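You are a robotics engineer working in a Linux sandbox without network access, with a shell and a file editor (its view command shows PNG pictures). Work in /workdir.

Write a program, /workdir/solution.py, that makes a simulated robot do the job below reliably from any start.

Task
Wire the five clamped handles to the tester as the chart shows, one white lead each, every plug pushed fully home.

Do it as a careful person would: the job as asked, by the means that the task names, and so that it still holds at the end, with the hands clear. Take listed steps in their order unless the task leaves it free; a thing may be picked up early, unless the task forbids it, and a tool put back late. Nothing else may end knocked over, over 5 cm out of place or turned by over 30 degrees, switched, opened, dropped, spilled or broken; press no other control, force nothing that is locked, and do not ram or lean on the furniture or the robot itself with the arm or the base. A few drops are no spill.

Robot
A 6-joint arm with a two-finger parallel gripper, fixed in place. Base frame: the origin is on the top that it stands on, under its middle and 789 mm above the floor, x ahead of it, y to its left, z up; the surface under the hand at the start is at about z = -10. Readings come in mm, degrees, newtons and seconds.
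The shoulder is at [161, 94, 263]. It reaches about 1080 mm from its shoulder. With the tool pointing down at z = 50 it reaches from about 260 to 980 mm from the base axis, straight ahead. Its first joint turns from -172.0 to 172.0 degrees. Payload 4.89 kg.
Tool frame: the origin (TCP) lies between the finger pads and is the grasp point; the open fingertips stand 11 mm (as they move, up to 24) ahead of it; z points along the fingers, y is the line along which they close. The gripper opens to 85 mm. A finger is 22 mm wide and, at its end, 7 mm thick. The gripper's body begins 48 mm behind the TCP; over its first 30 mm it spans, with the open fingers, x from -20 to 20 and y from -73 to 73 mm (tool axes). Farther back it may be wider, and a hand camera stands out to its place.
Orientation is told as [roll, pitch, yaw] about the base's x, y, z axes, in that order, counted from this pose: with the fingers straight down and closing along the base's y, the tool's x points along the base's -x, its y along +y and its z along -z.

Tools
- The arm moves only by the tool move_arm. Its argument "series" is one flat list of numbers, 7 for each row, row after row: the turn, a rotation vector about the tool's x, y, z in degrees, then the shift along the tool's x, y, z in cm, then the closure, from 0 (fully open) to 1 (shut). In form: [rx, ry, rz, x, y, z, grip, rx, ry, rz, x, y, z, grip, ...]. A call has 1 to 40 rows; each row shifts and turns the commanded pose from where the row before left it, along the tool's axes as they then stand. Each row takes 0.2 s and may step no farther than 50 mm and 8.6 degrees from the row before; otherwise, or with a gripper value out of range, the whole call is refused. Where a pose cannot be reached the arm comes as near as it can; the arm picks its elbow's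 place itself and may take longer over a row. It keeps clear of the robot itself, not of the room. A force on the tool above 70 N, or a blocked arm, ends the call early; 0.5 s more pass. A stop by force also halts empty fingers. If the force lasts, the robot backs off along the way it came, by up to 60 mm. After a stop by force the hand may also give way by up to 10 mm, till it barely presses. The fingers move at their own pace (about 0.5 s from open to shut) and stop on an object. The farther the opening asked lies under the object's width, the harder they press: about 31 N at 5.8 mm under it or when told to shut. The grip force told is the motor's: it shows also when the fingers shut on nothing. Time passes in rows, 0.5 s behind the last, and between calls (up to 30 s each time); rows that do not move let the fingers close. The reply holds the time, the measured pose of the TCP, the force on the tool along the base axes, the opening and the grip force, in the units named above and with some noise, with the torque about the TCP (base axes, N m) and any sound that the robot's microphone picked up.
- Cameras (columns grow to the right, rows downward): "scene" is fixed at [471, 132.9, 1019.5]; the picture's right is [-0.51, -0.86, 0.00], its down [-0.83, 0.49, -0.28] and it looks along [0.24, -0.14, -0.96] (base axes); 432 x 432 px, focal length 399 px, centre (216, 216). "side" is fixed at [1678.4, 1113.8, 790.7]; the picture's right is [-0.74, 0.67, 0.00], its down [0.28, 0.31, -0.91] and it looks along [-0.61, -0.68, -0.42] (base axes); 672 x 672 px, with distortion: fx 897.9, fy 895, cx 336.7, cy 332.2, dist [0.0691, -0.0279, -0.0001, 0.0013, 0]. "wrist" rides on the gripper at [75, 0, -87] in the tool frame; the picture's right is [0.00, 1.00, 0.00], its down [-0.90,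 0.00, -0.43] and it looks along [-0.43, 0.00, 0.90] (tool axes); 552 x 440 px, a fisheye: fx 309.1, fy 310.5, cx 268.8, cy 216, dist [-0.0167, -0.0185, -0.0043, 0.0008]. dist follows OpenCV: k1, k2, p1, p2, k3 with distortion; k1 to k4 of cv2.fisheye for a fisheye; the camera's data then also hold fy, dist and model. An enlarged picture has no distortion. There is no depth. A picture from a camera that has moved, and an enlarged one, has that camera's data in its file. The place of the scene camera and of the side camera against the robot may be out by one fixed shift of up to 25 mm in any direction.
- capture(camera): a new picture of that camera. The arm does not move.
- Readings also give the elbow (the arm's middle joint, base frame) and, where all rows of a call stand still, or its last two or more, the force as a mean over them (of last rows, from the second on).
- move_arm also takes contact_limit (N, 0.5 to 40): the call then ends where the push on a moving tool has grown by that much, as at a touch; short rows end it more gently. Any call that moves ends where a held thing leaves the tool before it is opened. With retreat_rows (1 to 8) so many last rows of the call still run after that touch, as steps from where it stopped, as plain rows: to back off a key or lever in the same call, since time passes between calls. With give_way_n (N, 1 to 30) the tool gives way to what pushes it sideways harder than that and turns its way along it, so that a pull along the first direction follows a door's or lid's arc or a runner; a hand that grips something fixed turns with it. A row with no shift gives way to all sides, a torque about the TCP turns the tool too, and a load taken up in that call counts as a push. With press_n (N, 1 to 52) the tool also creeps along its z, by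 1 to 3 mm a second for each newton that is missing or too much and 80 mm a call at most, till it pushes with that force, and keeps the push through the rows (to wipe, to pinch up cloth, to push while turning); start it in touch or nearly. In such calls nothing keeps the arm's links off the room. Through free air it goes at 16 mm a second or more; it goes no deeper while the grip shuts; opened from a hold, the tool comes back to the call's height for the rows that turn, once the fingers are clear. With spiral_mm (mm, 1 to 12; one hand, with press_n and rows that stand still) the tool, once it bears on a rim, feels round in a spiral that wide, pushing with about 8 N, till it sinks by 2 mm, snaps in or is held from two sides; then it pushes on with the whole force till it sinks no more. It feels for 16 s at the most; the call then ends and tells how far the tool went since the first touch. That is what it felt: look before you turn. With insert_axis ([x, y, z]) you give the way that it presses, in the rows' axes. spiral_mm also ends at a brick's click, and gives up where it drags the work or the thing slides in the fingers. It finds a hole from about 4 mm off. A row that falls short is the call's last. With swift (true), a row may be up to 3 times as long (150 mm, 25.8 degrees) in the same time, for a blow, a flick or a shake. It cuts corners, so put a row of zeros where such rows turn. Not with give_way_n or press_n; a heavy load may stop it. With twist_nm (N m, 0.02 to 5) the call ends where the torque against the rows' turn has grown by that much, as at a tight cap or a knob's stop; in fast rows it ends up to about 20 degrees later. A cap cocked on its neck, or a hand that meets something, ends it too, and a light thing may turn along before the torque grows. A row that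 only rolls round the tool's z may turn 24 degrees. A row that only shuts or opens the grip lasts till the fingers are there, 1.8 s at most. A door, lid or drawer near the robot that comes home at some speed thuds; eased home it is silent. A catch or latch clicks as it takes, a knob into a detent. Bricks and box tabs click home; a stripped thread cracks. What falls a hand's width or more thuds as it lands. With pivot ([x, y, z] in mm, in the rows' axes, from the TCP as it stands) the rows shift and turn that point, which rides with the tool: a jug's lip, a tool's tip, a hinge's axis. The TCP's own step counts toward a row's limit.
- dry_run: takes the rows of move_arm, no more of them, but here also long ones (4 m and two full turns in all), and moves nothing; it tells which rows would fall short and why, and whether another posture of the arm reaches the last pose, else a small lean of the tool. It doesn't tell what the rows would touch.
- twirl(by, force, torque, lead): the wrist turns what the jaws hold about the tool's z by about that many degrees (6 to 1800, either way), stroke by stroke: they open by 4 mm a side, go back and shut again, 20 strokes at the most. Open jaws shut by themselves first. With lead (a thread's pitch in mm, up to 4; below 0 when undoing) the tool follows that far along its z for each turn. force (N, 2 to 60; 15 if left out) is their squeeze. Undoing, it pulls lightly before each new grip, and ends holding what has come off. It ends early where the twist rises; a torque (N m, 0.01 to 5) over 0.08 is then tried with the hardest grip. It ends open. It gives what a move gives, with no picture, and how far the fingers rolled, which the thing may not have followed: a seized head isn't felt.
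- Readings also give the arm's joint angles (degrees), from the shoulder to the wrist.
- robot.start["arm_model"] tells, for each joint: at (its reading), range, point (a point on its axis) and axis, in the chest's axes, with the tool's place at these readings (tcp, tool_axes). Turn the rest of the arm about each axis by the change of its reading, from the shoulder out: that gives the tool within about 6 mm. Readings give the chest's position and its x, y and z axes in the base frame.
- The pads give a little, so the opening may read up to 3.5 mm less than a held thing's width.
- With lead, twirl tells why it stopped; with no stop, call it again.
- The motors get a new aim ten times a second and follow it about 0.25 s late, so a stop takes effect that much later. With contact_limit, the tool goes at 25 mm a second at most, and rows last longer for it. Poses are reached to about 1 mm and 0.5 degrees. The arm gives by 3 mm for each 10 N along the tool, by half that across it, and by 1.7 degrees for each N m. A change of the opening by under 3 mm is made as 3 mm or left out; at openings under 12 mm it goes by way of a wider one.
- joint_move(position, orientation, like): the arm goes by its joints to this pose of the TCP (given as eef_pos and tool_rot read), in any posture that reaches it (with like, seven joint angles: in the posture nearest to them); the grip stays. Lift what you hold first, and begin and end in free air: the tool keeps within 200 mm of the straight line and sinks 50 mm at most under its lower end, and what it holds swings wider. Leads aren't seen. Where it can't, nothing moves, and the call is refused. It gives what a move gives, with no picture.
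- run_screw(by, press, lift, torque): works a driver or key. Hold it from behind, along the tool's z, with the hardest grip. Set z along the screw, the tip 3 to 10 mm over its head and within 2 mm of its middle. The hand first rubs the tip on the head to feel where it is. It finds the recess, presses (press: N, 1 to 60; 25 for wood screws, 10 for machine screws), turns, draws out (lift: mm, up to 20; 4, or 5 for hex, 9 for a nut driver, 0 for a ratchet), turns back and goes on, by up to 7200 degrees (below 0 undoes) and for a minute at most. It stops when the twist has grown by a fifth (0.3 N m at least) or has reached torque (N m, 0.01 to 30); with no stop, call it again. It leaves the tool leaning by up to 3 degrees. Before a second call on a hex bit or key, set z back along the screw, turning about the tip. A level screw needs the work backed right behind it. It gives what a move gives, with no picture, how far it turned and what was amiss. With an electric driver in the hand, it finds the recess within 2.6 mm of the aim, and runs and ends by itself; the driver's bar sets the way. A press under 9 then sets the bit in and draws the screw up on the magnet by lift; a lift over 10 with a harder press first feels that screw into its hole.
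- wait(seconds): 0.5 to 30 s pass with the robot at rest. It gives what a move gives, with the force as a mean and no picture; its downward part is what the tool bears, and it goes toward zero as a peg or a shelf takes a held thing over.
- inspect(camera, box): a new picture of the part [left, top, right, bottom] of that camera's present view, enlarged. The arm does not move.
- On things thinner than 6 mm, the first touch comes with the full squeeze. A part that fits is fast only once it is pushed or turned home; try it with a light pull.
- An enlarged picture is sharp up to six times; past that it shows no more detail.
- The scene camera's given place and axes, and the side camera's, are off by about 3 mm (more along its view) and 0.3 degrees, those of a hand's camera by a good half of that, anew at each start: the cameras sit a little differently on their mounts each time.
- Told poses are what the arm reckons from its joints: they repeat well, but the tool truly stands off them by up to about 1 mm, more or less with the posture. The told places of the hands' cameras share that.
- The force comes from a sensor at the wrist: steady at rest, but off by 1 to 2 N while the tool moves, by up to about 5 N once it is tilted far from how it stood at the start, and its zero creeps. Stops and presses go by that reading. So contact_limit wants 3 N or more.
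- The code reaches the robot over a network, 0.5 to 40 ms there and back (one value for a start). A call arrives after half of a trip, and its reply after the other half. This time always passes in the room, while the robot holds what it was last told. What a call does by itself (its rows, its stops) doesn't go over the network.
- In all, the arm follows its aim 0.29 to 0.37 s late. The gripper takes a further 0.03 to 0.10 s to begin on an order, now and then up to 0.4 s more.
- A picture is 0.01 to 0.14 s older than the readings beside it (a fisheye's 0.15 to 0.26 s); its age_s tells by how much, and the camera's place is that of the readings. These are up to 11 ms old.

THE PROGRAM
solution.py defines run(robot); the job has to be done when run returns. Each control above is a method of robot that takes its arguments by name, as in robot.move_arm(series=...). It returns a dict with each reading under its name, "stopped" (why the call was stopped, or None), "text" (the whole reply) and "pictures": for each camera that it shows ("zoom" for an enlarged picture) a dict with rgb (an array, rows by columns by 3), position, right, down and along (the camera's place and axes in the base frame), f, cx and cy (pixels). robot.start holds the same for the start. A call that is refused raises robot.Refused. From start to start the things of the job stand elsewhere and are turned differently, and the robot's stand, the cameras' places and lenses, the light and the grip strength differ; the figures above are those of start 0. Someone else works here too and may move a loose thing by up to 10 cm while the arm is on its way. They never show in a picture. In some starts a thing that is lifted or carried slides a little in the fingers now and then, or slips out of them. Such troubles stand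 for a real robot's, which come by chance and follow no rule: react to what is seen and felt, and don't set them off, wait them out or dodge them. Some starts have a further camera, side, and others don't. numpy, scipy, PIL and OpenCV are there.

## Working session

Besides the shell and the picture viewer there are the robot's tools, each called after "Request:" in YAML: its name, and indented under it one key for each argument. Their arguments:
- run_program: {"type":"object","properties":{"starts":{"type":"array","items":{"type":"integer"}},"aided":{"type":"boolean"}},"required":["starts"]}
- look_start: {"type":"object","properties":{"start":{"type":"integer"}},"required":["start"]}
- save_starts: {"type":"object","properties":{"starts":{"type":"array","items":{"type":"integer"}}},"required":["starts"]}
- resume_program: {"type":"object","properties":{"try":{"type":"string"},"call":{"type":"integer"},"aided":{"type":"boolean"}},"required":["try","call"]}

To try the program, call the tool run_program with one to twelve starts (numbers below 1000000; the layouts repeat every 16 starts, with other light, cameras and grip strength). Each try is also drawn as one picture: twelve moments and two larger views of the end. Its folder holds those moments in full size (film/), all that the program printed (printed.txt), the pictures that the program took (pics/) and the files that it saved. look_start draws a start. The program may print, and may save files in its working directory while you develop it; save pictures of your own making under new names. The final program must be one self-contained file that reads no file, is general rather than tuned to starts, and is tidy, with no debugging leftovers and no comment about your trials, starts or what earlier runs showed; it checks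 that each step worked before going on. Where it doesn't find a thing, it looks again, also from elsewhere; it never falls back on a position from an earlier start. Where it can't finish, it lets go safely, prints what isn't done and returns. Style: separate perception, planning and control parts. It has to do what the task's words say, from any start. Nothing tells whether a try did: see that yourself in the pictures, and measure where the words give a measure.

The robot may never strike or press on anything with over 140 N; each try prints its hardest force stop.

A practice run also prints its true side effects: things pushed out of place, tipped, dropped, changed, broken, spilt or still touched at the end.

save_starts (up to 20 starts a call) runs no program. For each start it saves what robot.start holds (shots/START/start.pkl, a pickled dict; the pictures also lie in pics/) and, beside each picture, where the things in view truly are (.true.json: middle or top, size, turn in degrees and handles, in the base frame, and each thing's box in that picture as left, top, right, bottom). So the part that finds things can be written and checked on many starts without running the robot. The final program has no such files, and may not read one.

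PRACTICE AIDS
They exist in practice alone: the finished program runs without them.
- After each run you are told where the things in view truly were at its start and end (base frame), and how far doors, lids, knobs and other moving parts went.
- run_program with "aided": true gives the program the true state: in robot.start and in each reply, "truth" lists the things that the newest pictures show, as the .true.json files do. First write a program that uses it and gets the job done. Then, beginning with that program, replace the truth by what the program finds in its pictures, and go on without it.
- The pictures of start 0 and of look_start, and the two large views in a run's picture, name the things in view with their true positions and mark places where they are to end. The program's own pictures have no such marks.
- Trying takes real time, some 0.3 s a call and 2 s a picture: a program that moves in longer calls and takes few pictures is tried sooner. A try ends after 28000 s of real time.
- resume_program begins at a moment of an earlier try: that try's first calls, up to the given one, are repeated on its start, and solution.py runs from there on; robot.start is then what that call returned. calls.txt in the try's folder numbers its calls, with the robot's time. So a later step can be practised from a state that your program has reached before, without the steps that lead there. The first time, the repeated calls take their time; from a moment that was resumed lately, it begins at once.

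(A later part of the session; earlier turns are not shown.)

```bash
cd /workdir && cat dev/p0_head.py dev/p3_top.py dev/p5_plan.py
```

```text
"""Wire five clamped handles to the burn-in tester as the chart shows.

Lengths are in mm and angles in degrees; places are in the robot's base frame unless
they are called bench coordinates (see Bench).
"""
import contextlib
import itertools
from dataclasses import dataclass

import cv2
import numpy as np
from scipy import ndimage
from scipy.optimize import least_squares, linear_sum_assignment
from scipy.spatial.transform import Rotation

# ======================================================================================
# Geometry
# ======================================================================================

UP = np.array([0.0, 0.0, 1.0])
TOOL_DOWN = np.diag([-1.0, 1.0, -1.0])


def unit(v):
    v = np.asarray(v, float)
    return v / np.maximum(np.linalg.norm(v, axis=-1, keepdims=True), 1e-12)


def norm(v):
    return np.linalg.norm(v, axis=-1)


def level(v):
    """The horizontal part of a vector."""
    return np.asarray(v, float) * [1.0, 1.0, 0.0]


def turn(axis, degrees):
    return Rotation.from_rotvec(unit(axis) * np.radians(degrees)).as_matrix()


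def heading(degrees):
    """Level unit vectors, turned from x about z."""
    angle = np.radians(degrees)
    return np.stack([np.cos(angle), np.sin(angle), 0 * angle], axis=-1)


def angle_between(a, b):
    return float(np.degrees(np.arccos(np.clip(unit(a) @ unit(b), -1, 1))))


def axes_from(z, x):
    """Right-handed axes with this z, and with x as near to the given one as can be."""
    z = unit(z)
    x = unit(np.asarray(x, float) - z * np.dot(x, z))
    return np.column_stack([x, np.cross(z, x), z])


@dataclass(eq=False)
class Pose:
    """A place p with axes R (as columns)."""
    p: np.ndarray
    R: np.ndarray

    def world(self, points):
        return np.asarray(points, float) @ self.R.T + self.p

    def local(self, points):
        return (np.asarray(points, float) - self.p) @ self.R

    def shifted(self, by):
        return Pose(self.p + by, self.R)

    def carrying(self, other):
        return Pose(self.world(other.p), self.R @ other.R)

    def inverse(self):
        return Pose(-self.p @ self.R, self.R.T)

    def turn_to(self, other):
        """The rotation vector (degrees, own axes) that leads to the other pose's axes."""
        return Rotation.from_matrix(self.R.T @ other.R).as_rotvec(degrees=True)


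ORIGIN = Pose(np.zeros(3), np.eye(3))


@dataclass
class Box:
    """A box between two corners, given in a frame."""
    frame: Pose
    low: tuple
    high: tuple

    def distance(self, points):
        local = self.frame.local(points)
        over = np.maximum(self.low - local, local - self.high)
        return norm(np.maximum(over, 0)) + np.minimum(over.max(-1), 0)

    def hides(self, eye, points, margin=0.0):
        """Whether it cuts the lines of sight from the eye to the points."""
        start = self.frame.local(eye)
        sight = self.frame.local(points) - start + 1e-9
        cuts = (self.low - start - margin) / sight, (self.high - start + margin) / sight
        enter, leave = np.minimum(*cuts).max(-1), np.maximum(*cuts).min(-1)
        return np.maximum(enter, 0) < np.minimum(leave, 1)


def pose_with(point, at, R):
    """The pose with axes R whose own point lies at a given place."""
    return Pose(np.asarray(at, float) - R @ point, R)


def between(a, b, step, degrees, pivot=(0.0, 0.0, 0.0)):
    """Even steps from pose a (left out) to pose b; the pivot goes in a straight line."""
    start, end, rotation = a.world(pivot), b.world(pivot), a.turn_to(b)
    count = max(1, int(np.ceil(max(norm(end - start) / step, norm(rotation) / degrees))))
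    shares = np.arange(1, count + 1) / count
    turns = Rotation.from_rotvec(np.outer(shares, rotation), degrees=True).as_matrix()
    return [pose_with(pivot, start + s * (end - start), a.R @ t) for s, t in zip(shares, turns)]


# ---- leads on the top ----------------------------------------------------------------

# A plug's own frame lies in the middle of its body, with x along the pin.
PLUG_WIDTH = 12.0
BODY_END = 12.0
PIN_END = 21.0
PIN_WIDTH = 5.5
CORD_WIDTH = 4.0


def plug_pattern():
    """Points round a lying plug, weighted up where it is white and down where it is not."""
    fields = [((-10, -5, 0, 5, 10), (0, 4.3), 1.0),                 # body
              ((-10, -5, 0, 5, 10), (8.5,), -0.5),                  # beside it
              ((-19, -16, 16, 19), (6,), -0.4)]                     # off its shoulders
    return np.array([(x, side * y, weight / (2 * len(xs) * len(ys)))
                     for xs, ys, weight in fields for x in xs for y in ys for side in (-1, 1)])


@dataclass(eq=False)
class Plug(Pose):
    """A plug as if it lay flat on the top."""
    cord: np.ndarray = None     # as far as it is in sight
    partner: "Plug" = None      # the plug at the cord's other end
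    tilt: float = 0.0           # how steeply its pin rises

    def cord_length(self):
        return norm(np.diff(self.cord, axis=0)).sum()

    def resting(self):
        """Its true pose."""
        lift = 10 * abs(np.sin(np.radians(self.tilt)))
        return Pose(self.p + lift * UP, self.R @ turn([0, 1, 0], -self.tilt))


class TopMap:
    """How white each cell of a part of the top is, from 0 to 1, as seen from one place."""

    def __init__(self, views, bench, area, cell, screens):
        self.eye, self.cell = views[0].pose.p, cell
        self.frame = bench.shifted(bench.R @ [*area[0], PLUG_WIDTH / 2])
        x, y = np.meshgrid(*(np.arange(0, side, cell) for side in np.subtract(area[1], area[0])))
        self.points = self.frame.world(np.stack([x, y, 0 * x], axis=-1))
        red, shown = np.zeros(x.shape, np.float32), np.zeros(x.shape, bool)
        for view in views:
            inside = view.shows(self.points, 1)
            red[inside] = view.colours(self.points)[inside, 0]
            shown |= inside
        hidden = np.any([box.hides(self.eye, self.points[::2, ::2], 1.5) for box in screens], axis=0)
        self.seen = shown & ~hidden.repeat(2, 0).repeat(2, 1)[:x.shape[0], :x.shape[1]]
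        red = cv2.GaussianBlur(red, (0, 0), 0.6)
        red[~self.seen] = np.median(red[self.seen]) if self.seen.any() else 0
        ground = ndimage.grey_opening(red, int(34 / cell))
        peak = ndimage.maximum_filter(red, int(9 / cell))
        self.bright = (red - ground) * self.seen
        self.white = np.clip(1.25 * self.bright / np.maximum(peak - ground, 50 + ground / 2), 0, 1)

    def sample(self, image, points):
        cells = np.moveaxis(self.frame.local(points)[..., 1::-1], -1, 0) / self.cell
        return ndimage.map_coordinates(image, cells, output=float, order=1)

    def whiteness(self, points):
        return self.sample(self.white, points)

    def matches(self, places, angles, pattern):
        """A pattern's score at each place under each angle."""
        offsets = (pattern[:, :1] * heading(angles)[:, None]
                   + pattern[:, 1:2] * heading(angles + 90)[:, None])
        return self.whiteness(places[:, None, None] + offsets) @ pattern[:, 2]

    def plugs(self):
        """The plugs that lie here, each with its cord traced."""
        thickness = ndimage.distance_transform_edt(self.white > 0.5) * self.cell
        skip = int(np.ceil(0.9 / self.cell))
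        places = self.points[::skip, ::skip][thickness[::skip, ::skip] > 4.8][:4000]
        angles, plugs = np.arange(0, 180, 10), []
        scores = self.matches(places, angles, plug_pattern())
        while scores.size and scores.max() > 0.55:
            i, j = np.unravel_index(scores.argmax(), scores.shape)
            plugs.append(self.facing(self.fit_body(places[i], angles[j])))
            local = np.abs(plugs[-1].local(places))
            scores[(local[:, 0] < 22) & (local[:, 1] < 9.5)] = 0
        for plug in plugs:
            plug.cord, plug.partner = self.trace(plug, [p for p in plugs if p is not plug])
        return plugs

    def fit_body(self, place, angle):
        """Centres a rough find between the edges of the plug's body."""
        reach = np.arange(-2.0, 3.6, 0.25)

        def shift(starts, way, half):
            lines = [self.whiteness(starts[:, None] + side * (half + reach)[:, None] * way)
                     for side in (1, -1)]
            ahead, behind = (0.25 * np.minimum.accumulate(line, axis=1).sum(1) for line in lines)
            usual = np.median([ahead, behind])
            return np.where(ahead + behind < 2 * usual + 0.8, (ahead - behind) / 2,
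                            np.where(ahead < behind, ahead - usual, usual - behind))

        stations = np.linspace(-8.5, 8.5, 12)
        for _ in range(4):
            along, across = heading(angle), heading(angle + 90)
            slope, aside = np.polyfit(stations, shift(place + np.outer(stations, along), across,
                                                      PLUG_WIDTH / 2), 1)
            ahead = shift(place + np.outer([-4.8, -4.4, 4.4, 4.8], across), along, BODY_END).mean()
            place, angle = place + aside * across + ahead * along, angle + np.degrees(slope)
        return Plug(place, turn(UP, angle))

    def facing(self, body):
        """Turns a fitted body the right way round: the pin is duller and thinner than the
        strain relief, and nothing goes on from it."""
        def more_behind(image, neutral, xs, ys):
            ends = body.world([[(way * x, y, 0) for x in xs for y in ys] for way in (-1, 1)])
            values = self.sample(image, ends) + neutral * (1 - self.sample(self.seen, ends))
            return np.mean(values[0] - values[1])

        full = self.sample(self.bright, body.world([(x, 0, 0) for x in range(-8, 9)])).mean()
        relief = more_behind(self.bright, 0.5 * full, range(15, 21), range(-3, 4)) / max(full, 1)
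        cord = more_behind(self.white, 0.5, range(23, 28), (-1, 0, 1))
        return body if relief + 0.2 * cord > 0 else Plug(body.p, body.R @ turn(UP, 180))

    def trace(self, plug, others):
        """Follows a plug's cord, straight over crossings, to another plug or out of sight."""
        step, bends = 3.0, np.arange(-21, 22, 3.0)
        ahead = np.arange(1, 6)
        path = [plug.world([-PIN_END, 0, 0])]
        angle = np.degrees(np.arctan2(-plug.R[1, 0], -plug.R[0, 0]))
        for _ in range(140):
            angles = angle + bends[:, None, None] + bends[:, None] * (ahead - 1)
            arcs = path[-1] + step * np.cumsum(heading(angles), axis=-2)
            white = np.mean([self.whiteness(arcs + aside * heading(angles + 90))
                             for aside in (-1.2, 0, 1.2)], axis=0)
            score = (np.minimum.accumulate(white, axis=-1).mean(-1)
                     - 0.0005 * bends[:, None] ** 2 - 0.0005 * bends ** 2)
            i, j = np.unravel_index(score.argmax(), score.shape)
            if white[i, j, 0] < 0.3:
                break
            path.append(arcs[i, j, 0])
            angle += bends[i]
            for other in others:
                if (norm(other.world([-PIN_END + 2, 0, 0]) - path[-1]) < 4
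                        and other.R[:, 0] @ heading(angle) > 0.5):
                    return np.array(path), other
        return np.array(path), None


# ---- a plug from close by ------------------------------------------------------------

def face_on(view, plug, xs, ys, z):
    """The picture resampled on a grid in the plug's frame: rows are y, columns are x."""
    x, y = np.meshgrid(xs, ys)
    return view.colours(plug.world(np.stack([x, y, z + 0 * x], axis=-1))).astype(np.float32)


def nose_up(view, plug):
    """How steeply a lying plug's pin rises, told by how its body widens towards the camera;
    0 where the body's edges are not clean."""
    xs, ys = np.arange(-8, 8.1, 0.25), np.arange(4, 10, 0.04)
    widths = 0
    for side in (-1, 1):
        red = face_on(view, plug, xs, side * ys, 4.0)[..., 0]
        widths += ys[ndimage.gaussian_filter(np.sqrt(red), (2.5, 1), order=(1, 0)).argmin(0)]
    slope, middle = np.polyfit(xs, widths, 1)
    if np.std(widths - slope * xs - middle) > 0.07:
        return 0.0
    height = plug.local(view.pose.p)[2] - 4.0
    return float(np.degrees(np.arctan(slope * height / middle)))


def plug_advance(view, plug):
    """How far a plug that faces the camera stands ahead of this pose along its pin, found by
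    its outline; and how plain that outline is, from 0 to 1."""
    cell = 0.1
    xs, ys = np.arange(-26, 32, cell), np.arange(-10, 10, cell)
    image = face_on(view, plug, xs, ys, 4.0)
    d_x, d_y = (ndimage.gaussian_filter(image, (1.2, 1.2, 0), order=order)
                for order in ((0, 1, 0), (1, 0, 0)))
    corner = [(10 + 2 * c, 4 + 2 * s, c, s) for c, s, _ in heading(np.arange(0, 81, 10))]
    outline = corner + [(-x, y, -c, s) for x, y, c, s in corner[2:]]
    outline += [(BODY_END, y, 1, 0) for y in np.arange(0.5, 4, 0.5)]
    outline += [(x, 2.65, 0, 1) for x in np.arange(13, 18)]
    x, y, c, s = np.array(outline + [(x, -y, c, -s) for x, y, c, s in outline]).T
    ahead, aside, scale = (grid.reshape(-1, 1) for grid in np.meshgrid(
        np.arange(-10, 10, 0.1), np.arange(-1.5, 1.6, 0.1), (0.94, 0.97, 1.0, 1.03)))
    at = (np.rint((scale * y + aside - ys[0]) / cell).astype(int),
          np.rint((scale * x + ahead - xs[0]) / cell).astype(int))
    across = norm(d_x[at] * c[:, None] + d_y[at] * s[:, None])
    along = norm(d_y[at] * c[:, None] - d_x[at] * s[:, None])
    scores = (np.maximum(across - along, 0) / (across + 3)).mean(1)
    return float(ahead[scores.argmax(), 0]), float(scores.max())


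class Workspace:
    """Knows what the arm must keep clear of, and finds ways through it."""

    def __init__(self, kinematics, bench):
        self.kinematics, self.bench = kinematics, bench
        self.fixtures = bench.fixtures()
        self.cords = np.zeros((0, 3))

    def distance(self, points):
        """How far points are from the fixed things."""
        return np.min([box.distance(points) for box in self.fixtures], axis=0)

    def add_cord(self, port, handle):
        """Notes the arch that a wired lead is likely to make."""
        share = np.linspace(0, 1, 9)[:, None]
        arch = np.linspace(port, handle, 9) + (30 + 320 * share * (1 - share)) * UP
        self.cords = np.vstack([self.cords, arch])

    def cord_space(self):
        if not len(self.cords):
            return []
        cords = self.bench.local(self.cords)
        return [Box(self.bench, cords.min(0) - 30, cords.max(0) + 30)]

    def room(self, poses, opening):
        """For each pose: the room to spare from fixed things, from the robot itself and from
        the joints' ends (under 0: not allowed), and the room from plugged-in cords."""
        places, axes = np.array([q.p for q in poses]), np.array([q.R for q in poses])
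        joints, wrist, links = self.kinematics.solve(places, axes)
        low, high = self.kinematics.limits.T
        play = np.minimum(joints - np.maximum(low + 4, [-180, -90, 16, -90, 20, -180]),
                          np.minimum(high - 4, [180, 120, 153, 240, 158, 180]) - joints)
        hand = np.tile(hand_balls(opening), (len(poses), 1, 1))
        hand[..., :3] = places[:, None] + hand[..., :3] @ axes.transpose(0, 2, 1)
        arm = np.concatenate([wrist, links[:, :17]], axis=1)

        def apart(a, b):
            return (norm(a[:, :, None, :3] - b[:, None, :, :3])
                    - a[:, :, None, 3] - b[:, None, :, 3]).min((1, 2))

        fixed = np.min([3 * play.min(1), apart(hand, links) - 15,
                        apart(wrist[:, :5], links[:, 8:]) - 25,
                        (self.distance(hand[..., :3]) - 1.15 * hand[..., 3]).min(1),
                        (self.distance(arm[..., :3]) - arm[..., 3]).min(1) - 8], axis=0)
        if not len(self.cords):
            return fixed, np.full(len(poses), 500.0)
        cords = np.pad(self.cords, ((0, 0), (0, 1)))[None]
        return fixed, apart(np.concatenate([hand, wrist, links[:, :5]], axis=1), cords)

    def sweep(self, stations, step):
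        """Rows through the stations' places. The fingers' direction changes evenly between
        stations, and so does the last joint, which therefore never runs into its ends."""
        def rolls(poses):
            return self.kinematics.solve(np.array([q.p for q in poses]),
                                         np.array([q.R for q in poses]))[0][:, 5]

        rows = []
        for a, b in zip(stations, stations[1:]):
            first, last = rolls([a, b])
            count = int(max(norm(b.p - a.p) / step, norm(a.turn_to(b)) / 8)) + 1
            while True:
                shares = np.arange(1, count + 1) / count
                leg = [Pose(a.p + s * (b.p - a.p),
                            axes_from((1 - s) * a.R[:, 2] + s * b.R[:, 2], [1, 0, 0]))
                       for s in shares]
                wanted = first + shares * (last - first)
                leg = [Pose(q.p, q.R @ turn(UP, miss)) for q, miss in zip(leg, wanted - rolls(leg))]
                widest = max(norm(q.turn_to(r)) for q, r in zip([a] + leg, leg))
                if widest < 8.4 or count > 150:
                    break
                count = int(count * widest / 8.2) + 1
            rows += leg
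        return rows

    def way(self, start, goal, opening, step=45.0):
        """A clear way as rows: straight if it can be, else by a rise. None if there is none."""
        ends = self.room([start, goal], opening)
        if ends[0][1] < 0:
            return None
        best, least = None, np.inf
        heights = [None] + [self.bench.p[2] + z for z in (120, 200, 290, 350, 420)]
        for height, aside in itertools.product(heights, (0, 1, 2)):
            stations = [start, goal]
            if height is not None:
                stations[1:1] = [self.within_reach(q.shifted(UP * (height - q.p[2])), opening)
                                 for q in (start, goal) if q.p[2] < height - 5]
            if aside:
                at = 1 + (height is not None and start.p[2] < height - 5)
                leg = self.sweep(stations[at - 1:at + 1], 45.0)
                middle = leg[len(leg) // 2]
                place = self.bench.local(middle.p)
                place[:2] = np.clip(place[0], -170, 120), (place[1], 130)[aside - 1]
                stations.insert(at, Pose(self.bench.world(place), axes_from(-UP, middle.R[:, 0])))
            length = sum(norm(a.p - b.p) for a, b in zip(stations, stations[1:]))
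            if length >= least:
                continue
            rows = self.sweep(stations, 20.0)
            fixed, cords = self.room(rows, opening)
            if fixed.min() < min(0, ends[0].min() - 1):
                continue
            away = np.array([[norm(q.p - end.p) for end in (start, goal)] for q in rows])
            tight = np.minimum((ends[0] + 0.2 * away).min(1), 18) - fixed
            brush = np.minimum((ends[1] + 0.2 * away).min(1), 35) - cords
            cost = length + 40 * max(tight.max(), 0) + 25 * max(brush.max(), 0)
            if cost < least:
                best, least = stations, cost
        return best and self.sweep(best, step)

    def within_reach(self, pose, opening):
        """The pose, drawn in towards the robot as far as the arm's length demands."""
        inward = -unit(level(pose.p))
        poses = [pose.shifted(inward * by) for by in range(0, 200, 10)]
        joints = self.kinematics.solve(np.array([q.p for q in poses]),
                                       np.array([q.R for q in poses]))[0]
        return poses[int(np.argmax(joints[:, 2] > 22))]

    def viewpoints(self, points, distance, opening, start, used=()):
        """Tool poses that show the points from above, the best first: those that hide few of
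        them, need little turning from the start and differ from the used poses."""
        target = points.mean(0)
        sight = turn([0, 1, 0], -CLEAR_SIGHT)[:, 2]
        poses, costs = [], []
        for tilt, side in [(0, 0), *itertools.product((12, 24, 36), range(0, 360, 45))]:
            lean = turn(self.bench.R @ heading(side), tilt)
            for yaw in range(0, 360, 30):
                axes = lean @ turn(UP, yaw) @ self.bench.R @ TOOL_DOWN @ turn([0, 1, 0], CLEAR_SIGHT)
                poses.append(pose_with(CAMERA_MOUNT.p + distance * sight, target, axes))
                costs.append((tilt / 12) ** 2)
        fixed, cords = self.room(poses, opening)
        screens, ranked = self.fixtures + self.cord_space(), []
        for pose, cost, spare in zip(poses, costs, np.minimum(fixed, cords - 15)):
            if spare < 12:
                continue
            camera = pose.carrying(CAMERA_MOUNT)
            local = camera.local(points)
            hidden = np.any([box.hides(camera.p, points)
                             for box in screens + hand_screens(pose, opening)], axis=0)
            hidden |= np.any(np.abs(local[:, :2]) > local[:, 2:] * [1.0, 0.72], axis=1)
            alike = sum(max(0, 1 - norm(camera.p - old.world(CAMERA_MOUNT.p)) / (0.4 * distance))
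                        for old in used)
            ranked.append((cost + 60 * hidden.mean() + 20 * alike + norm(start.turn_to(pose)) / 60,
                           len(ranked), pose))
        return [pose for *_, pose in sorted(ranked)]
```

```bash
cd /workdir && cat dev/p4_kin.py dev/dbg.py dev/data.py dev/build.sh dev/l.sh; sed -n 1,60p dev/p2_rig.py; cat /tmp/t10.py
```

```text
# ======================================================================================
# Planning
# ======================================================================================

FINGER_TIP = 23.5
CAMERA_MOUNT = Pose(np.array([75.0, 0.0, -87.0]), axes_from([-0.4294, 0, 0.9031], [0, 1, 0]))
CLEAR_SIGHT = 7.0       # the middle of the camera's free view leans so far towards the fingers


def hand_balls(opening):
    """Balls (x, y, z, radius; tool axes) that cover the hand, but for the fingers' ends."""
    half = opening / 2
    back = np.interp(opening, [25, 55, 85], [0, 3, 12])
    pairs = [(x, half + 6, z - back, 8) for x in (-5, 5) for z in (4, -8)]
    pairs += [(0, half + 8, -26 - back, 16), (0, half + 22, -34 - back, 14),
              (0, half / 2 + 38, -53 - back, 15), (0, half / 4 + 52, -73 - back, 15)]
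    middle = [(0, 0, -76, 28), (0, 0, -102, 40), (0, 0, -130, 42), (0, 0, -160, 42),
              (0, 0, -190, 44), (-40, 0, -106, 25), (82, 0, -103, 20), (55, 0, -120, 14)]
    return np.array(pairs + [(x, -y, z, r) for x, y, z, r in pairs] + middle, float)


def hand_screens(tool, opening):
    """Boxes round what the hand's camera sees of the hand itself."""
    half = opening / 2
    parts = [((-12, half, -20), (12, half + 8, FINGER_TIP)),
             ((-20, half, -80), (20, half + 20, -12)), ((-20, half, -80), (20, 73, -30)),
             ((-20, 0, -80), (20, half, -48))]
    return [Box(tool, low, high) for low, high in parts] + [
        Box(tool, (low[0], -high[1], low[2]), (high[0], -low[1], high[2])) for low, high in parts]


def looking(eye, target, down):
    """The tool's pose that aims its camera from the eye at the target."""
    along = unit(target - eye)
    return Pose(eye, axes_from(along, np.cross(down, along))).carrying(CAMERA_MOUNT.inverse())


class Kinematics:
    """The arm's geometry, in the elbow-up posture that it starts in."""

    def __init__(self, reading):
        model = reading["arm_model"]
        point, axis = np.array(model["point"]), np.array(model["axis"])
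        self.root = point[0] + reading["chest position"]
        sides = (point - point[0]) @ axis[1]
        flat = point - np.outer(sides, axis[1])
        self.upper_side, self.fore_side, self.wrist_side = sides[[1, 3, 6]]
        self.upper, self.fore = norm(flat[3] - flat[1]), norm(flat[4] - flat[3])
        self.neck = abs((point[6] - point[5]) @ axis[5])
        self.hand = abs((model["tcp"] - point[5]) @ axis[6])
        self.limits = np.delete(np.array(model["range"]), 2, axis=0)

    def solve(self, places, axes):
        """For many tool poses: joint angles, and balls round the wrist and the long links."""
        x_tool, y_tool, z_tool = axes.transpose(2, 0, 1)
        wrist = places - self.hand * z_tool
        x, y, _ = (wrist - self.root).T
        swing = np.arctan2(y, x) - np.arcsin(np.minimum(self.wrist_side / np.hypot(x, y), 1))
        out = np.column_stack([np.cos(swing), np.sin(swing), 0 * swing])
        left = np.column_stack([-np.sin(swing), np.cos(swing), 0 * swing])
        pitch = np.arctan2(-(z_tool * out).sum(1), -z_tool[:, 2])
        neck = out * np.cos(pitch)[:, None] - np.outer(np.sin(pitch), UP)
        corner = wrist - self.neck * neck
        far, high = ((corner - self.root) * out).sum(1), corner[:, 2] - self.root[2]
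        bend = np.arccos(np.clip((far ** 2 + high ** 2 - self.upper ** 2 - self.fore ** 2)
                                 / (2 * self.upper * self.fore), -1, 1))
        lift = np.arctan2(far, high) - np.arctan2(self.fore * np.sin(bend),
                                                  self.upper + self.fore * np.cos(bend))
        joints = np.degrees(np.column_stack([
            swing, lift, bend, lift + bend - pitch,
            np.arccos(np.clip((z_tool * left).sum(1), -1, 1)),
            np.arctan2((y_tool * neck).sum(1), -(x_tool * neck).sum(1))]))
        elbow = self.root + self.upper * (out * np.sin(lift)[:, None] + np.outer(np.cos(lift), UP))
        fore_end = corner - (self.wrist_side - self.fore_side) * left
        shoulder = self.root + self.upper_side * left

        def chain(*links):
            return np.concatenate([
                np.pad(np.linspace(a, b, count, axis=1), ((0, 0), (0, 0), (0, 1)),
                       constant_values=radius) for a, b, count, radius in links], axis=1)

        wrist_balls = chain((wrist + 25 * z_tool, wrist - 25 * z_tool, 2, 46),
                            (wrist - 40 * neck, corner - 25 * neck, 3, 46),
                            (corner - 45 * left, fore_end - 25 * left, 4, 46))
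        link_balls = chain((fore_end + 60 * unit(elbow - fore_end), elbow, 8, 46),
                           (shoulder, elbow + self.upper_side * left, 9, 56),
                           (self.root + 0 * left, shoulder + 15 * left, 4, 70),
                           (self.root + 0 * left, self.root + 0 * left - 140 * UP, 3, 76))
        return joints, wrist_balls, link_balls




# ------------------------------------------------------------------ development harness
import pickle, time, builtins, functools, sys
np.set_printoptions(precision=1, suppress=True, linewidth=200)
def print(*a):
    if str(a[0]).startswith(('Not done',)): builtins.print(*a)
    with open('log.txt', 'a') as f: builtins.print(*a, file=f)
SKIP = ('t', 'eef_pos', 'tool_rot', 'force', 'moment', 'finger_gap', 'grip_force', 'joint angles', 'elbow', 'mean force', 'stops so far', 'hardest press of base, trunk or arm so far', 'chest position', 'chest axes', "joints allow a turn about the tool's z of")
class Spy:
    me = None; job = None
    def __init__(s, r):
        s.r = r; s.start = r.start; s.Refused = r.Refused; s.n = 0; s.last = r.start; s.t0 = time.time(); s.tag = ''; s.truth = r.start.get('truth'); Spy.me = s; s.cams = {}
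        pickle.dump(r.start, open('start.pkl', 'wb'))
    def __getattr__(s, name):
        f = getattr(s.r, name)
        def g(**kw):
            rep = f(**kw); s.n += 1
            if rep.get('truth') is not None: s.truth = rep['truth']
            if name in ('inspect', 'capture'):
                pic = dict(list(rep['pictures'].values())[0]); pic['rgb'] = np.array(pic['rgb']); pic['truth'] = rep.get('truth'); pic['kw'] = kw
                pic['reading'] = {k: s.last.get(k) for k in ('eef_pos', 'tool_rot', 'finger_gap', 'joint angles', 't')}
                fr = sys._getframe(1)
                while fr.f_code.co_name in ('view_of', 'map_of', 'map_round', 'sight_near', 'close_up', '<listcomp>', 'side', 'w', 'watch'): fr = fr.f_back
                s.file = 's%03d_%s_%s.pkl' % (s.n, kw['camera'], fr.f_code.co_name); pickle.dump(pic, open(s.file, 'wb'))
            elif 'eef_pos' in rep:
                s.last = rep; B = Spy.job and Spy.job.bench or ORIGIN
                extra = [l.split('; the commanded')[0].replace('the force on the tool changed by as much as was asked', 'touch') for l in rep['text'].split('\n') if l.split(':')[0] not in SKIP]
                print('      #%d t%.1f r%.0f n%d' % (s.n, rep['t'], time.time() - s.t0, len(kw.get('series', [])) // 7), kw.get('contact_limit', ''), B.local(rep['eef_pos']), 'F', np.array(rep['force']) @ B.R, 'g', rep['finger_gap'], 'J6', rep['joint angles'][-1], *extra)
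            return rep
        return g
    def plugs(s): return [t for t in s.truth or [] if t['name'] == 'white plug']
    def side(s, P, half, cam='side'):
        if cam not in s.cams:
            try: s.cams[cam] = View(s.start['pictures'].get(cam) or s.capture(camera=cam)['pictures'][cam])
            except Exception: s.cams[cam] = None
        v = s.cams[cam]
        if v is None: return
        half = min(half * v.focal[0] / norm(v.pose.p - P), v.size.min() / 2); u, w = np.clip(v.project(P), half, v.size - half)
        return s.inspect(camera=cam, box=[int(u - half), int(w - half), int(u + half), int(w + half)])
def show(x):
    B = Spy.job and Spy.job.bench or ORIGIN
    if isinstance(x, Plug): return 'P(%.0f,%.0f h%.0f c%d%s)' % (*B.local(x.p)[:2], np.degrees(np.arctan2(*(x.R[:, 0] @ B.R)[1::-1])), 0 if x.cord is None else 3 * len(x.cord), '+' if x.partner else '')
    if isinstance(x, Grasp): return '%s(%.0f,%.0f h%.0f z%s w%d o%d c%d cost%.1f)' % ('SLANT' if x.slanted else 'move', *B.local(x.thing.p)[:2], np.degrees(np.arctan2(*(x.thing.R[:, 0] @ B.R)[1::-1])), x.tool.R[:, 2] @ B.R, x.width, x.opening, x.clearance, x.cost)
    if isinstance(x, Pose): return 'Pose(%s %.1f)' % (x.p, angle_between(x.R[:, 0], UP))
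    if isinstance(x, Sighting): return show(x.plug)
    if isinstance(x, (list, tuple)): return '[%d]' % len(x) if len(x) > 12 else '(' + ' '.join(show(y) for y in x) + ')'
    if isinstance(x, (float, np.floating)): return '%.2f' % x
    if isinstance(x, (np.ndarray, int, str, bool, np.bool_, np.integer, type(None))): return str(x)
    return '.'
DEPTH = [0]
def watch(owner, name, after=None, enter=False, quiet=False):
    f = owner[name] if isinstance(owner, dict) else getattr(owner, name)
    def w(*a, **k):
        pad = ' ' * DEPTH[0]
        if enter: print(pad + '>' + name, '@%d' % Spy.me.n)
        DEPTH[0] += 1; t = time.process_time()
        try: r = f(*a, **k)
        except Setback as e:
            if not hasattr(e, 'told'): e.told = 1; print(pad + '!!SETBACK', name, '@%d' % Spy.me.n, e); overview()
            raise
        finally: DEPTH[0] -= 1
        print(pad + ('><' if quiet else '<') + name, '@%d' % Spy.me.n, '' if r is None and after else show(r), (after and after(a, r)) or '', 'cpu%.1f' % (time.process_time() - t) if time.process_time() - t > 1 and not enter else '')
        return r
    if isinstance(owner, dict): owner[name] = w
    else: setattr(owner, name, w)
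def overview(*_):
    if Spy.job and PICTURES:
        Spy.me.side(Spy.job.bench.world([0, 0, 130]), 330); Spy.me.side(Spy.job.bench.world([0, 0, 80]), 330, 'scene')
def true_plug(a, r):
    plug = a[1]; pickle.dump((plug.p, plug.R, r), open(Spy.me.file + '.arg', 'wb'))
    T = Spy.me.plugs()
    if T: t = min(T, key=lambda t: norm(plug.p - t['centre'])); return 'TRUE %s tilt %s' % (plug.local(t['centre']), t.get('tilt'))
def keep(a, r):
    c = a[0].camera.correction; pickle.dump((r[1], r[2], c.p, c.R), open('rig.pkl', 'wb'))
    return '%s %s' % (r[0].bench.local(r[2])[:, 0], c.p)
PICTURES = True
for n in ('nose_up', 'plug_advance'): watch(globals(), n, true_plug)
watch(globals(), 'next_lead')
watch(Surveyor, 'survey', keep)
for n in ('look_over', 'find_free_end'): watch(Job, n)
for n in ('pick', 'put_down', 'find_socket', 'regrip', 'unplug'): watch(Hand, n, quiet=True)
watch(Hand, 'close_on', lambda a, r: show(a[1]) + ' ' + show(a[0].held))
watch(Hand, 'push_home', lambda a, r: 'tip %s' % -a[0].arm.pose.carrying(a[0].held).shifted(-PIN_END * UP).local(a[1]))
watch(Job, 'lay_tail', lambda a, r: 'x%.0f tail %s' % (a[1], a[0].bench.local(a[0].tail)[:2]), True)
for n in ('wire', 'connect_port', 'connect_handle', 'pick_loose_lead'): watch(Job, n, enter=True, quiet=True)
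watch(Hand, 'plug_in', overview, True, quiet=True)
watch(Job, 'withdraw', overview)
_init = Job.__init__
def init(self, *a): Spy.job = self; _init(self, *a)
Job.__init__ = init
_run = run
def run(robot): _run(Spy(robot))
import sys,time,os; sys.path.insert(0,'/workdir/dev')
from benches import *
def survey_of(d, fresh=False):
    f=d+'/survey2.pkl'
    if fresh or not os.path.exists(f):
        v=View(pickle.load(open(d+'/start.pkl','rb'))['pictures']['scene']); B=Bench.under(v.at_height(port_row(v),40))
        spots=[s for g in sorted(glob.glob(d+'/s*_rig.pkl')) for s in round_spots(View(pickle.load(open(g,'rb'))))]
        pickle.dump(survey_sockets(spots,B),open(f,'wb'))
    return pickle.load(open(f,'rb'))
def tool_of(p):
    r=p['reading']; return Pose(np.array(r['eef_pos']), Rotation.from_euler('xyz',r['tool_rot'],degrees=True).as_matrix()@TOOL_DOWN)
def draw(M, plugs):
    im=cv2.cvtColor((M.white*255).astype(np.uint8),cv2.COLOR_GRAY2BGR); im[~M.seen]=(70,30,30)
    px=lambda P: np.int32(np.round(M.frame.local(P)[...,:2]/M.cell))
    for i,p in enumerate(plugs):
        c=[(0,0,255),(0,200,0),(255,100,0),(0,200,255),(255,0,255),(255,255,0)][i%6]
        cv2.polylines(im,[px(p.world([[12,6,0],[21,0,0],[12,-6,0],[-12,-6,0],[-12,6,0]]))],True,c)
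        cv2.polylines(im,[px(p.cord)],False,c)
        cv2.putText(im,'%d>%s %d'%(i,plugs.index(p.partner) if p.partner else '-',3*len(p.cord)),tuple(int(a) for a in px(p.world([30,0,0]))-[20,0]),0,0.33,c)
    return im
def tile(ims,cols,out='/workdir/v/a.png'):
    H=max(i.shape[0] for i in ims); W=max(i.shape[1] for i in ims)
    ims=[np.pad(i,((0,H-i.shape[0]+2),(0,W-i.shape[1]+2),(0,0)),constant_values=90) for i in ims]
    while len(ims)%cols: ims.append(0*ims[0])
    cv2.imwrite(out,np.vstack([np.hstack(ims[i:i+cols]) for i in range(0,len(ims),cols)]))
def rig_of(d):
    ports,handles,p,R=pickle.load(open(d+'/rig.pkl','rb')); return Bench.under(ports),ports,handles,Pose(p,R)
def pic_of(d,n): return pickle.load(open(glob.glob(d+'/s%03d_*.pkl'%n)[0],'rb'))
def map_at(d,ns,area,cell):
    B,_,_,c=rig_of(d); ps=[pic_of(d,n) for n in ns]
    return TopMap([View(p,c) for p in ps],B,area,cell,B.fixtures()+hand_screens(tool_of(ps[0]),ps[0]['reading']['finger_gap']))
def desc(B,x): return '(%s %.0f c%d%s)' % (B.local(x.p)[:2].round(1), np.degrees(np.arctan2(*(x.R[:, 0] @ B.R)[1::-1])), 3 * len(x.cord), '+' if x.partner else '')
#!/bin/bash
cd /workdir; cat dev/p[0-9]*.py > dev/lib.py; cat dev/lib.py "$@" > solution.py; python3 -m py_compile solution.py
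#!/bin/bash
# l.sh run [starts...] : the log without call lines
r=$1; shift; for d in /workdir/runs/${r}_start*; do s=${d##*start}; if [ $# -eq 0 ] || [[ " $* " == *" $s "* ]]; then echo "== $s"; grep -v -e '^      #' -e '^ *>' $d/log.txt | cut -c1-${W:-190}; tail -n 30 $d/log.txt | grep '^      #' | tail -1 | cut -c1-30; fi; done
# ---- the rig -------------------------------------------------------------------------

PORT_HEIGHT = 50.0
HANDLE_HEIGHT = 182.0


class Bench(Pose):
    """Bench coordinates: the origin is on the top under the middle port, x runs along the
    ports away from the robot, y from the handles towards the bench's front edge."""

    @classmethod
    def under(cls, ports):
        middle = np.mean(ports, axis=0)
        along = unit(level(ports[0] - ports[-1]))
        return cls(middle - PORT_HEIGHT * UP, axes_from(UP, along * np.sign(along @ middle)))

    def chart(self):
        """The chart's frame: the middle of its lower edge, with y out of its face."""
        return self.carrying(Pose(np.array([-303.0, -115.0, 25.0]), turn([1, 0, 0], 12)))

    def fixtures(self):
        """What is fixed round the tester."""
        return [Box(self, (-900, -900, -60), (440, 170, 0)),         # top
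                Box(self, (-155, -22, 0), (155, 52, 50)),            # tester
                Box(self, (-173, -4, 0), (173, 34, 6)),              # its flanges
                Box(self, (-155, -126, 0), (155, -78, 47)),          # clamp
                Box(self, (-173, -134, 0), (173, -68, 6)),           # its flanges
                Box(self, (-136, -118, 0), (136, -86, 181)),         # handles
                Box(self.chart(), (-127, -8, -25), (127, 2, 254)),
                Box(self, (-232, -150, 0), (-200, -88, 6)),          # the chart's feet
                Box(self, (-406, -150, 0), (-374, -88, 6)),
                Box(self, (-900, -500, 0), (440, -150, 18)),         # conveyor
                Box(self, (300, -177, 0), (335, -148, 45)),          # its light barrier
                Box(self, (370, -500, 0), (440, -150, 60)),          # its end stop
                Box(self, (-690, -260, 0), (-590, -150, 1500)),      # mast beside the robot
                Box(ORIGIN, (-155, -320, 50), (155, 132, 95)),       # robot's plate
                Box(ORIGIN, (-110, -110, 0), (110, 110, 50))]        # and its foot

    def standing_plugs(self):
        """Where the plugs stand that are plugged in."""
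        return [Box(self, (-130, y - 8, z), (130, y + 8, z + 30))
                for y, z in ((0, PORT_HEIGHT), (-102, HANDLE_HEIGHT))]


@dataclass
class Survey:
    """The sockets, each row from left to right as read from the front, the handles' colours
    and the correction of the hand camera's mounting."""
    ports: np.ndarray
    handles: np.ndarray
    colours: np.ndarray
    correction: Pose


def survey_sockets(spots, bench):
    """Fits a Survey to the spots of several views; None if they do not settle it."""
    sightings = []
    for groups in (match_spots([s for s in spots if s.on_white], 9.0, bench.p[2] + PORT_HEIGHT),
                   match_spots([s for s in spots if s.on_colour], 3.0, bench.p[2] + HANDLE_HEIGHT)):
        sightings += sorted(groups[:5], key=lambda group: -bench.local(triangulate(group))[0])
import sys; sys.path.insert(0,'/workdir/dev')
from data import *
class Free(Sighting):
    def in_the_way(s,*a): return False, False
for k in map(int, sys.argv[1:]):
    d=f'/workdir/runs/009_start{k}'; S=survey_of(d); B=Bench.under(S.ports); W=Workspace(Kinematics(load(k-16)),B); out=[]
    H=S.handles[[1,3,0,4,2]]
    for port,handle in zip(S.ports,H):
        u=B.local(port)[0]; o=''
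        for x,angs,fn in ((min(u+70,150),(-75,-55,-35,-15),lambda R,s:R.to_port(s,port)),(u-170,(-120,-150,180,150),lambda R,s:R.to_handle(s,port,handle))):
            for a in angs:
                q=B.carrying(Pose(np.array([x,117,6.]),turn(UP,a))); g=roomiest(W,slanted_grasps(Free(None,Plug(q.p,q.R),[])))
                if not g: o+='x'; continue
                held, flat = g.tool.inverse().carrying(g.thing), np.array([1.0, 0.0, 1.0])
                R=Routes(W,Pose(held.p * flat, axes_from(held.R[:, 2] * flat, held.R[:, 0] * flat)))
                o+=str(int(round(R.droop/5))%10) if fn(R,g.tool.shifted(25*UP)) else '-'
            o+=' '
        W.add_cord(port,handle); out.append(o)
    print(k,'| '.join(out))
```

View /workdir/start0/pics/000_side.png

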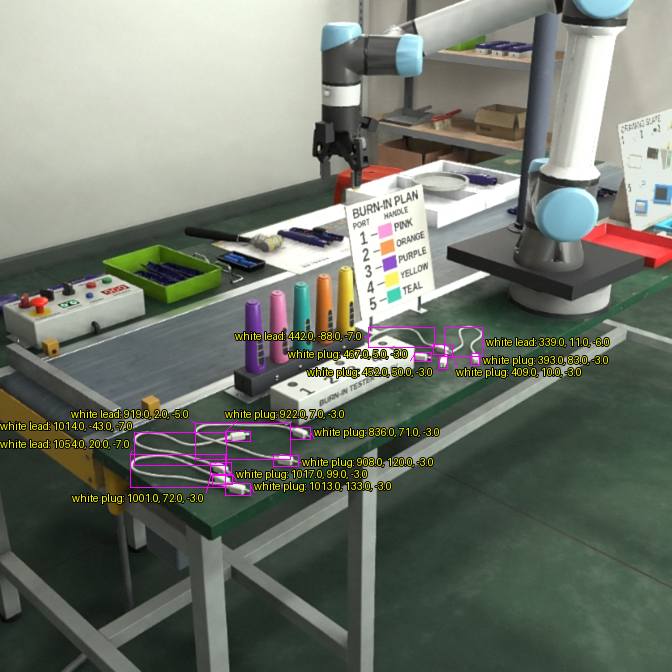

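```bash
cd /workdir && W=150 dev/l.sh 016 33 39 | grep -v -e nose_up -e look_over | cut -c1-130
```

```text
== 33
<survey @11 (. [[ 505.5 -590.4   43.7]
 [ 464.7 -546.9   43.7]
 [ 423.9 -503.3   43.7]
 [ 383.2 -459.8   43.7]
 [ 342.3 -416.2   43.7]] [[ 390.6 -616.4  174.2]
 [ 309.  -529.4  174.4]
 [ 431.4 -660.   174.1]
 [ 268.3 -485.9  174.5]
 [ 349.8 -572.9  174.3]]) [  59.8  -59.6  119.5 -119.2    0.1] [-2.5  0.2 -4. ] 
  <next_lead @17 P(-343,-21 h78 c33)  cpu1.7
   <close_on @25  move(-345,-22 h78 z[-0.3 -0.2 -0.9] w12 o20 c0 cost4.4) Pose([-6.4 -0.  26.5] 113.3) 
  <lay_tail @30  x-137 tail [-144.6  108. ] 
    <close_on @45  SLANT(152,113 h-54 z[ 0.3 -0.5 -0.8] w12 o26 c0 cost0.1) Pose([-0.1  0.  23.6] 46.2) 
   <plug_advance @48 (-0.40 0.66) TRUE [-0.8 -0.4 -0.8] tilt 6 
   <push_home @63 True tip [9.2 1.7 0.6] 
 <find_free_end @70 P(-56,89 h170 c228)  
   <close_on @78  move(-56,89 h170 z[-0.  -0.2 -1. ] w12 o20 c0 cost2.9) Pose([-0.5  0.  23.4] 89.8) 
    <close_on @94  SLANT(-51,115 h177 z[-0.6  0.  -0.8] w12 o26 c0 cost0.9) Pose([-0.8 -0.  26.1] 50.8) 
   <plug_advance @97 (-0.10 0.67) TRUE [-1.3  0.2  1.7] tilt 0 
   <push_home @115 True tip [ 9.3 -0.1 -1.2] 
Port 1 is wired.
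  <next_lead @125 P(-239,37 h105 c147)  cpu1.3
   <close_on @133  move(-240,37 h105 z[ 0.  0. -1.] w12 o26 c0 cost0.0) Pose([ 0.7 -0.  19. ] 90.5) 
  <lay_tail @138  x-137 tail [-133.9  127.5] 
    <close_on @153  SLANT(147,119 h-55 z[ 0.3 -0.5 -0.8] w12 o26 c0 cost0.1) Pose([ 0.6 -0.  23.5] 44.0) 
   <plug_advance @156 (-1.00 0.62) TRUE [-2.1  0.6 -0.1] tilt 1 
   <push_home @175 True tip [9.6 0.  0.4] 
 <find_free_end @182 P(-99,104 h138 c75)  
   <close_on @190  SLANT(-97,102 h136 z[-0.3  0.1 -1. ] w12 o26 c0 cost3.1) Pose([ 2.7 -0.  21.7] 58.3) 
   <plug_advance @193 (4.30 0.66) TRUE [ 3.7 -0.1  2.9] tilt 0 
   <push_home @207 True tip [ 9.3 -1.1 -2.2] 
Port 2 is wired.
  <next_lead @214 P(237,98 h74 c348+)  cpu1.1
   <close_on @222  move(236,97 h73 z[-0.1 -0.2 -1. ] w12 o20 c0 cost0.9) Pose([ 1.  -0.  21.9] 105.2) 
  <lay_tail @227  x-220 tail [-246.5  106.9] 
    <close_on @242  SLANT(71,115 h-52 z[ 0.4 -0.5 -0.8] w12 o26 c0 cost0.2) Pose([-0.9 -0.  25.1] 46.9) 
   <plug_advance @245 (-0.40 0.62) TRUE [-1.4 -0.4  0.1] tilt 1 
   <push_home @260 True tip [8.9 1.5 1.8] 
 <find_free_end @267 P(-164,97 h168 c228)  
   <close_on @278  SLANT(-164,97 h166 z[-0.4 -0.  -0.9] w12 o26 c0 cost4.7) Pose([ 1.8  0.  23.5] 58.9) 
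   <plug_advance @281 (1.80 0.60) TRUE [ 1.4 -0.1  0.6] tilt 8 
   <push_home @306 True tip [ 8.8 -0.   0.1] 
Port 3 is wired.
  <next_lead @313 P(258,131 h57 c348+)  cpu1.2
   <close_on @321  move(257,132 h58 z[ 0.  0. -1.] w12 o26 c0 cost0.0) Pose([-0.5 -0.  19. ] 88.9) 
  <lay_tail @326  x-280 tail [-331.8   94.7] 
    <close_on @341  SLANT(10,115 h-48 z[ 0.4 -0.5 -0.8] w12 o26 c0 cost0.1) Pose([-1.5 -0.  24.2] 44.2) 
   <plug_advance @344 (-0.20 0.64) TRUE [-1.3  0.5  0.2] tilt 1 
   <push_home @421 False tip [ 9.1  2.5 -1.6] 
  !!SETBACK plug_in @430 the plug did not snap home
Trying again: the plug did not snap home.
  <next_lead @443 P(-9,113 h21 c3)  
   <close_on @451  SLANT(-8,114 h21 z[ 0.6  0.1 -0.8] w12 o26 c0 cost2.3) Pose([-2.7 -0.  27.3] 49.8) 
  <lay_tail @456  x-100 tail [-59.9 128.6] 
   <plug_advance @458 (-0.50 0.47) TRUE [-0.8  0.1  2.8] tilt 0 
   <push_home @471 True tip [ 9.3  1.7 -2.3] 
 <find_free_end @478 P(-77,114 h95 c39)  
   <close_on @489  SLANT(-80,111 h73 z[ 0.1  0.2 -1. ] w12 o26 c0 cost0.2) Pose([ 5.1 -0.  17.4] 42.7) 
   <plug_advance @493 (1.00 0.60) TRUE [-0.7 -0.5  1.3] tilt 3 
   <push_home @506 True tip [ 9.5 -1.4 -1.4] 
Port 4 is wired.
  <next_lead @513 P(376,111 h95 c345+)  
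   <close_on @521  move(376,111 h96 z[ 0.4 -0.2 -0.9] w12 o20 c0 cost6.3) Pose([ 2.  -0.  27.2] 104.8) 
  <lay_tail @526  x-330 tail [-283.3  133.8] 
    <close_on @541  SLANT(-46,126 h-59 z[ 0.3 -0.6 -0.8] w12 o26 c0 cost0.2) Pose([-1.3 -0.  24.9] 47.7) 
   <plug_advance @544 (-0.00 0.61) TRUE [-0.5 -0.5 -0.1] tilt 1 
   <push_home @558 True tip [9.1 2.  1.6] 
 <find_free_end @565 P(-266,112 h166 c219)  
   <close_on @573  SLANT(-268,112 h165 z[-0.7  0.2 -0.7] w12 o26 c0 cost0.0) Pose([-2.1 -0.  25.7] 45.5) 
   <plug_advance @576 (0.20 0.60) TRUE [-1.2 -0.1  0.4] tilt 1 
   <push_home @594 True tip [ 9.5 -0.4  0.1] 
Port 5 is wired.
<withdraw @599   
      #599 t1245.6 r1940 n11  
== 39
<survey @11 (. [[787.5  64.2  39.8]
 [726.8  61.6  39.8]
 [666.1  59.1  39.7]
 [605.4  56.5  39.7]
 [544.7  53.9  39.6]] [[731.  -41.5 173. ]
 [609.7 -46.7 173.1]
 [791.7 -39.  173.1]
 [549.1 -49.2 173.1]
 [670.3 -44.1 173.1]]) [  60.6  -60.8  121.4 -121.5   -0.2] [-1.4  0.1 -0.6] 
  <next_lead @17 P(-246,40 h54 c162)  cpu1.0
   <close_on @26  move(-248,40 h54 z[ 0.  0. -1.] w12 o26 c4 cost2.0) Pose([ 0.3  0.  22. ] 89.1) 
  <lay_tail @31  x-142 tail [-162.2   97.2] 
    <close_on @46  SLANT(122,118 h-58 z[ 0.3 -0.5 -0.8] w12 o26 c0 cost0.2) Pose([-2.2 -0.  23.9] 43.2) 
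   <plug_advance @49 (0.50 0.64) TRUE [1.5 0.7 0.8] tilt 3 
   <push_home @71 True tip [ 8.3  3.  -2.5] 
 <find_free_end @78 P(-71,108 h146 c240)  
   <close_on @89  move(-68,105 h145 z[ 0.  0. -1.] w12 o26 c0 cost0.0) Pose([-0.4 -0.  17.8] 99.8) 
    <close_on @105  SLANT(-51,111 h-166 z[-0.7 -0.2 -0.7] w12 o26 c0 cost0.1) Pose([-2.6  0.  25.1] 44.3) 
   <plug_advance @108 (0.20 0.55) TRUE [1.6 0.2 0.1] tilt 1 
   <push_home @135 True tip [13.  -1.3 -3.3] 
Port 1 is wired.
  <next_lead @145 P(-282,113 h124 c159)  
   <close_on @153  move(-282,112 h124 z[ 0.  0. -1.] w12 o26 c0 cost0.0) Pose([ 0.1 -0.  19.5] 89.5) 
  <lay_tail @157  x-154 tail [-159.6  103. ] 
    <close_on @172  SLANT(125,118 h-58 z[ 0.4 -0.6 -0.7] w12 o26 c0 cost0.1) Pose([-2.4  0.  26. ] 46.2) 
   <plug_advance @175 (0.50 0.64) TRUE [ 0.8  0.8 -0. ] tilt 2 
   <push_home @198 True tip [ 8.2  1.3 -1.9] 
 <find_free_end @205 P(-85,102 h148 c234)  
   <close_on @213  move(-84,99 h148 z[ 0.2 -0.1 -1. ] w12 o26 c0 cost0.4) Pose([ 0.8 -0.  21.7] 107.1) 
    <close_on @232  SLANT(-108,110 h170 z[-0.7  0.  -0.7] w12 o26 c0 cost1.9) Pose([-4.1 -0.  27.1] 44.8) 
   <plug_advance @235 (1.10 0.55) TRUE [ 1.9 -0.6  1.8] tilt 4 
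   <push_home @248 True tip [11.   0.2 -2.1] 
Port 2 is wired.
  <next_lead @255 P(172,80 h141 c357+)  
   <close_on @263  SLANT(174,80 h141 z[-0.4  0.4 -0.8] w12 o26 c0 cost1.4) Pose([-0.4  0.  25.6] 56.6) 
  <lay_tail @267  x-220 tail [-254.1  105.9] 
   <plug_advance @269 (0.20 0.58) TRUE [ 2.1  0.7 -0.5] tilt 1 
   <push_home @320 True tip [11.7  1.8 -1.5] 
 <find_free_end @327 P(-196,83 h165 c204)  
   <close_on @335  SLANT(-195,82 h165 z[-0.4  0.1 -0.9] w12 o26 c0 cost1.9) Pose([ 2. -0. 24.] 60.2) 
   <plug_advance @338 (0.70 0.69) TRUE [ 1.6 -0.5  0.8] tilt 1 
   <push_home @357 True tip [10.3 -2.6 -1. ] 
Port 3 is wired.
  <next_lead @364 P(321,105 h67 c357+)  
   <close_on @372  SLANT(319,104 h67 z[ 0.1  0.5 -0.9] w12 o26 c0 cost5.3) Pose([-1.6  0.  26. ] 58.5) 
  <lay_tail @377  x-281 tail [-304.1  102.2] 
   <plug_advance @379 (1.20 0.60) TRUE [2.6 0.  1.1] tilt 4 
   <push_home @402 True tip [ 6.5  0.  -2.4] 
 <find_free_end @409 P(-236,80 h179 c87)  
   <close_on @417  SLANT(-235,78 h176 z[-0.6  0.  -0.8] w12 o26 c0 cost0.1) Pose([-0.3 -0.  23.4] 43.4) 
   <plug_advance @420 (0.40 0.64) TRUE [1.2 0.1 0.6] tilt 1 
   <push_home @457 False tip [14.9 -1.8 12.8] 
  !!SETBACK plug_in @462 the plug did not snap home
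Trying again: the plug did not snap home.
 <find_free_end @471 P(-220,79 h-135 c231)  
   <close_on @479  SLANT(-220,78 h-135 z[-0.5 -0.5 -0.7] w12 o26 c0 cost0.0) Pose([-2.7  0.  25.3] 44.8) 
   <plug_advance @482 (1.10 0.62) TRUE [ 1.2 -0.3  1.9] tilt 3 
   <push_home @495 True tip [10.6  1.4 -4.1] 
Port 4 is wired.
  <next_lead @502 P(379,5 h103 c150)  
   <close_on @510  move(376,8 h103 z[ 0.3  0.3 -0.9] w12 o17 c0 cost12.3) Pose([ 5.3 -0.  28.3] 77.5) 
  <lay_tail @515  x-330 tail [-324.3  112.3] 
    <close_on @530  SLANT(-51,115 h-50 z[ 0.3 -0.4 -0.9] w12 o26 c0 cost0.2) Pose([ 1.3  0.  23.2] 47.2) 
   <plug_advance @533 (-0.40 0.67) TRUE [1.  0.3 1.4] tilt 1 
   <push_home @554 True tip [ 6.2 -0.6 -2.7] 
 <find_free_end @561 P(-266,87 h-178 c225)  
   <close_on @569  SLANT(-265,85 h179 z[-0.6  0.  -0.8] w12 o26 c0 cost0.2) Pose([-0.2  0.  24.1] 47.5) 
   <plug_advance @572 (0.40 0.56) TRUE [ 2.1 -0.9  1.1] tilt 4 
   <push_home @585 True tip [ 9.  -1.2 -2.5] 
Port 5 is wired.
<withdraw @590   
      #590 t1218.2 r1966 n11  
```

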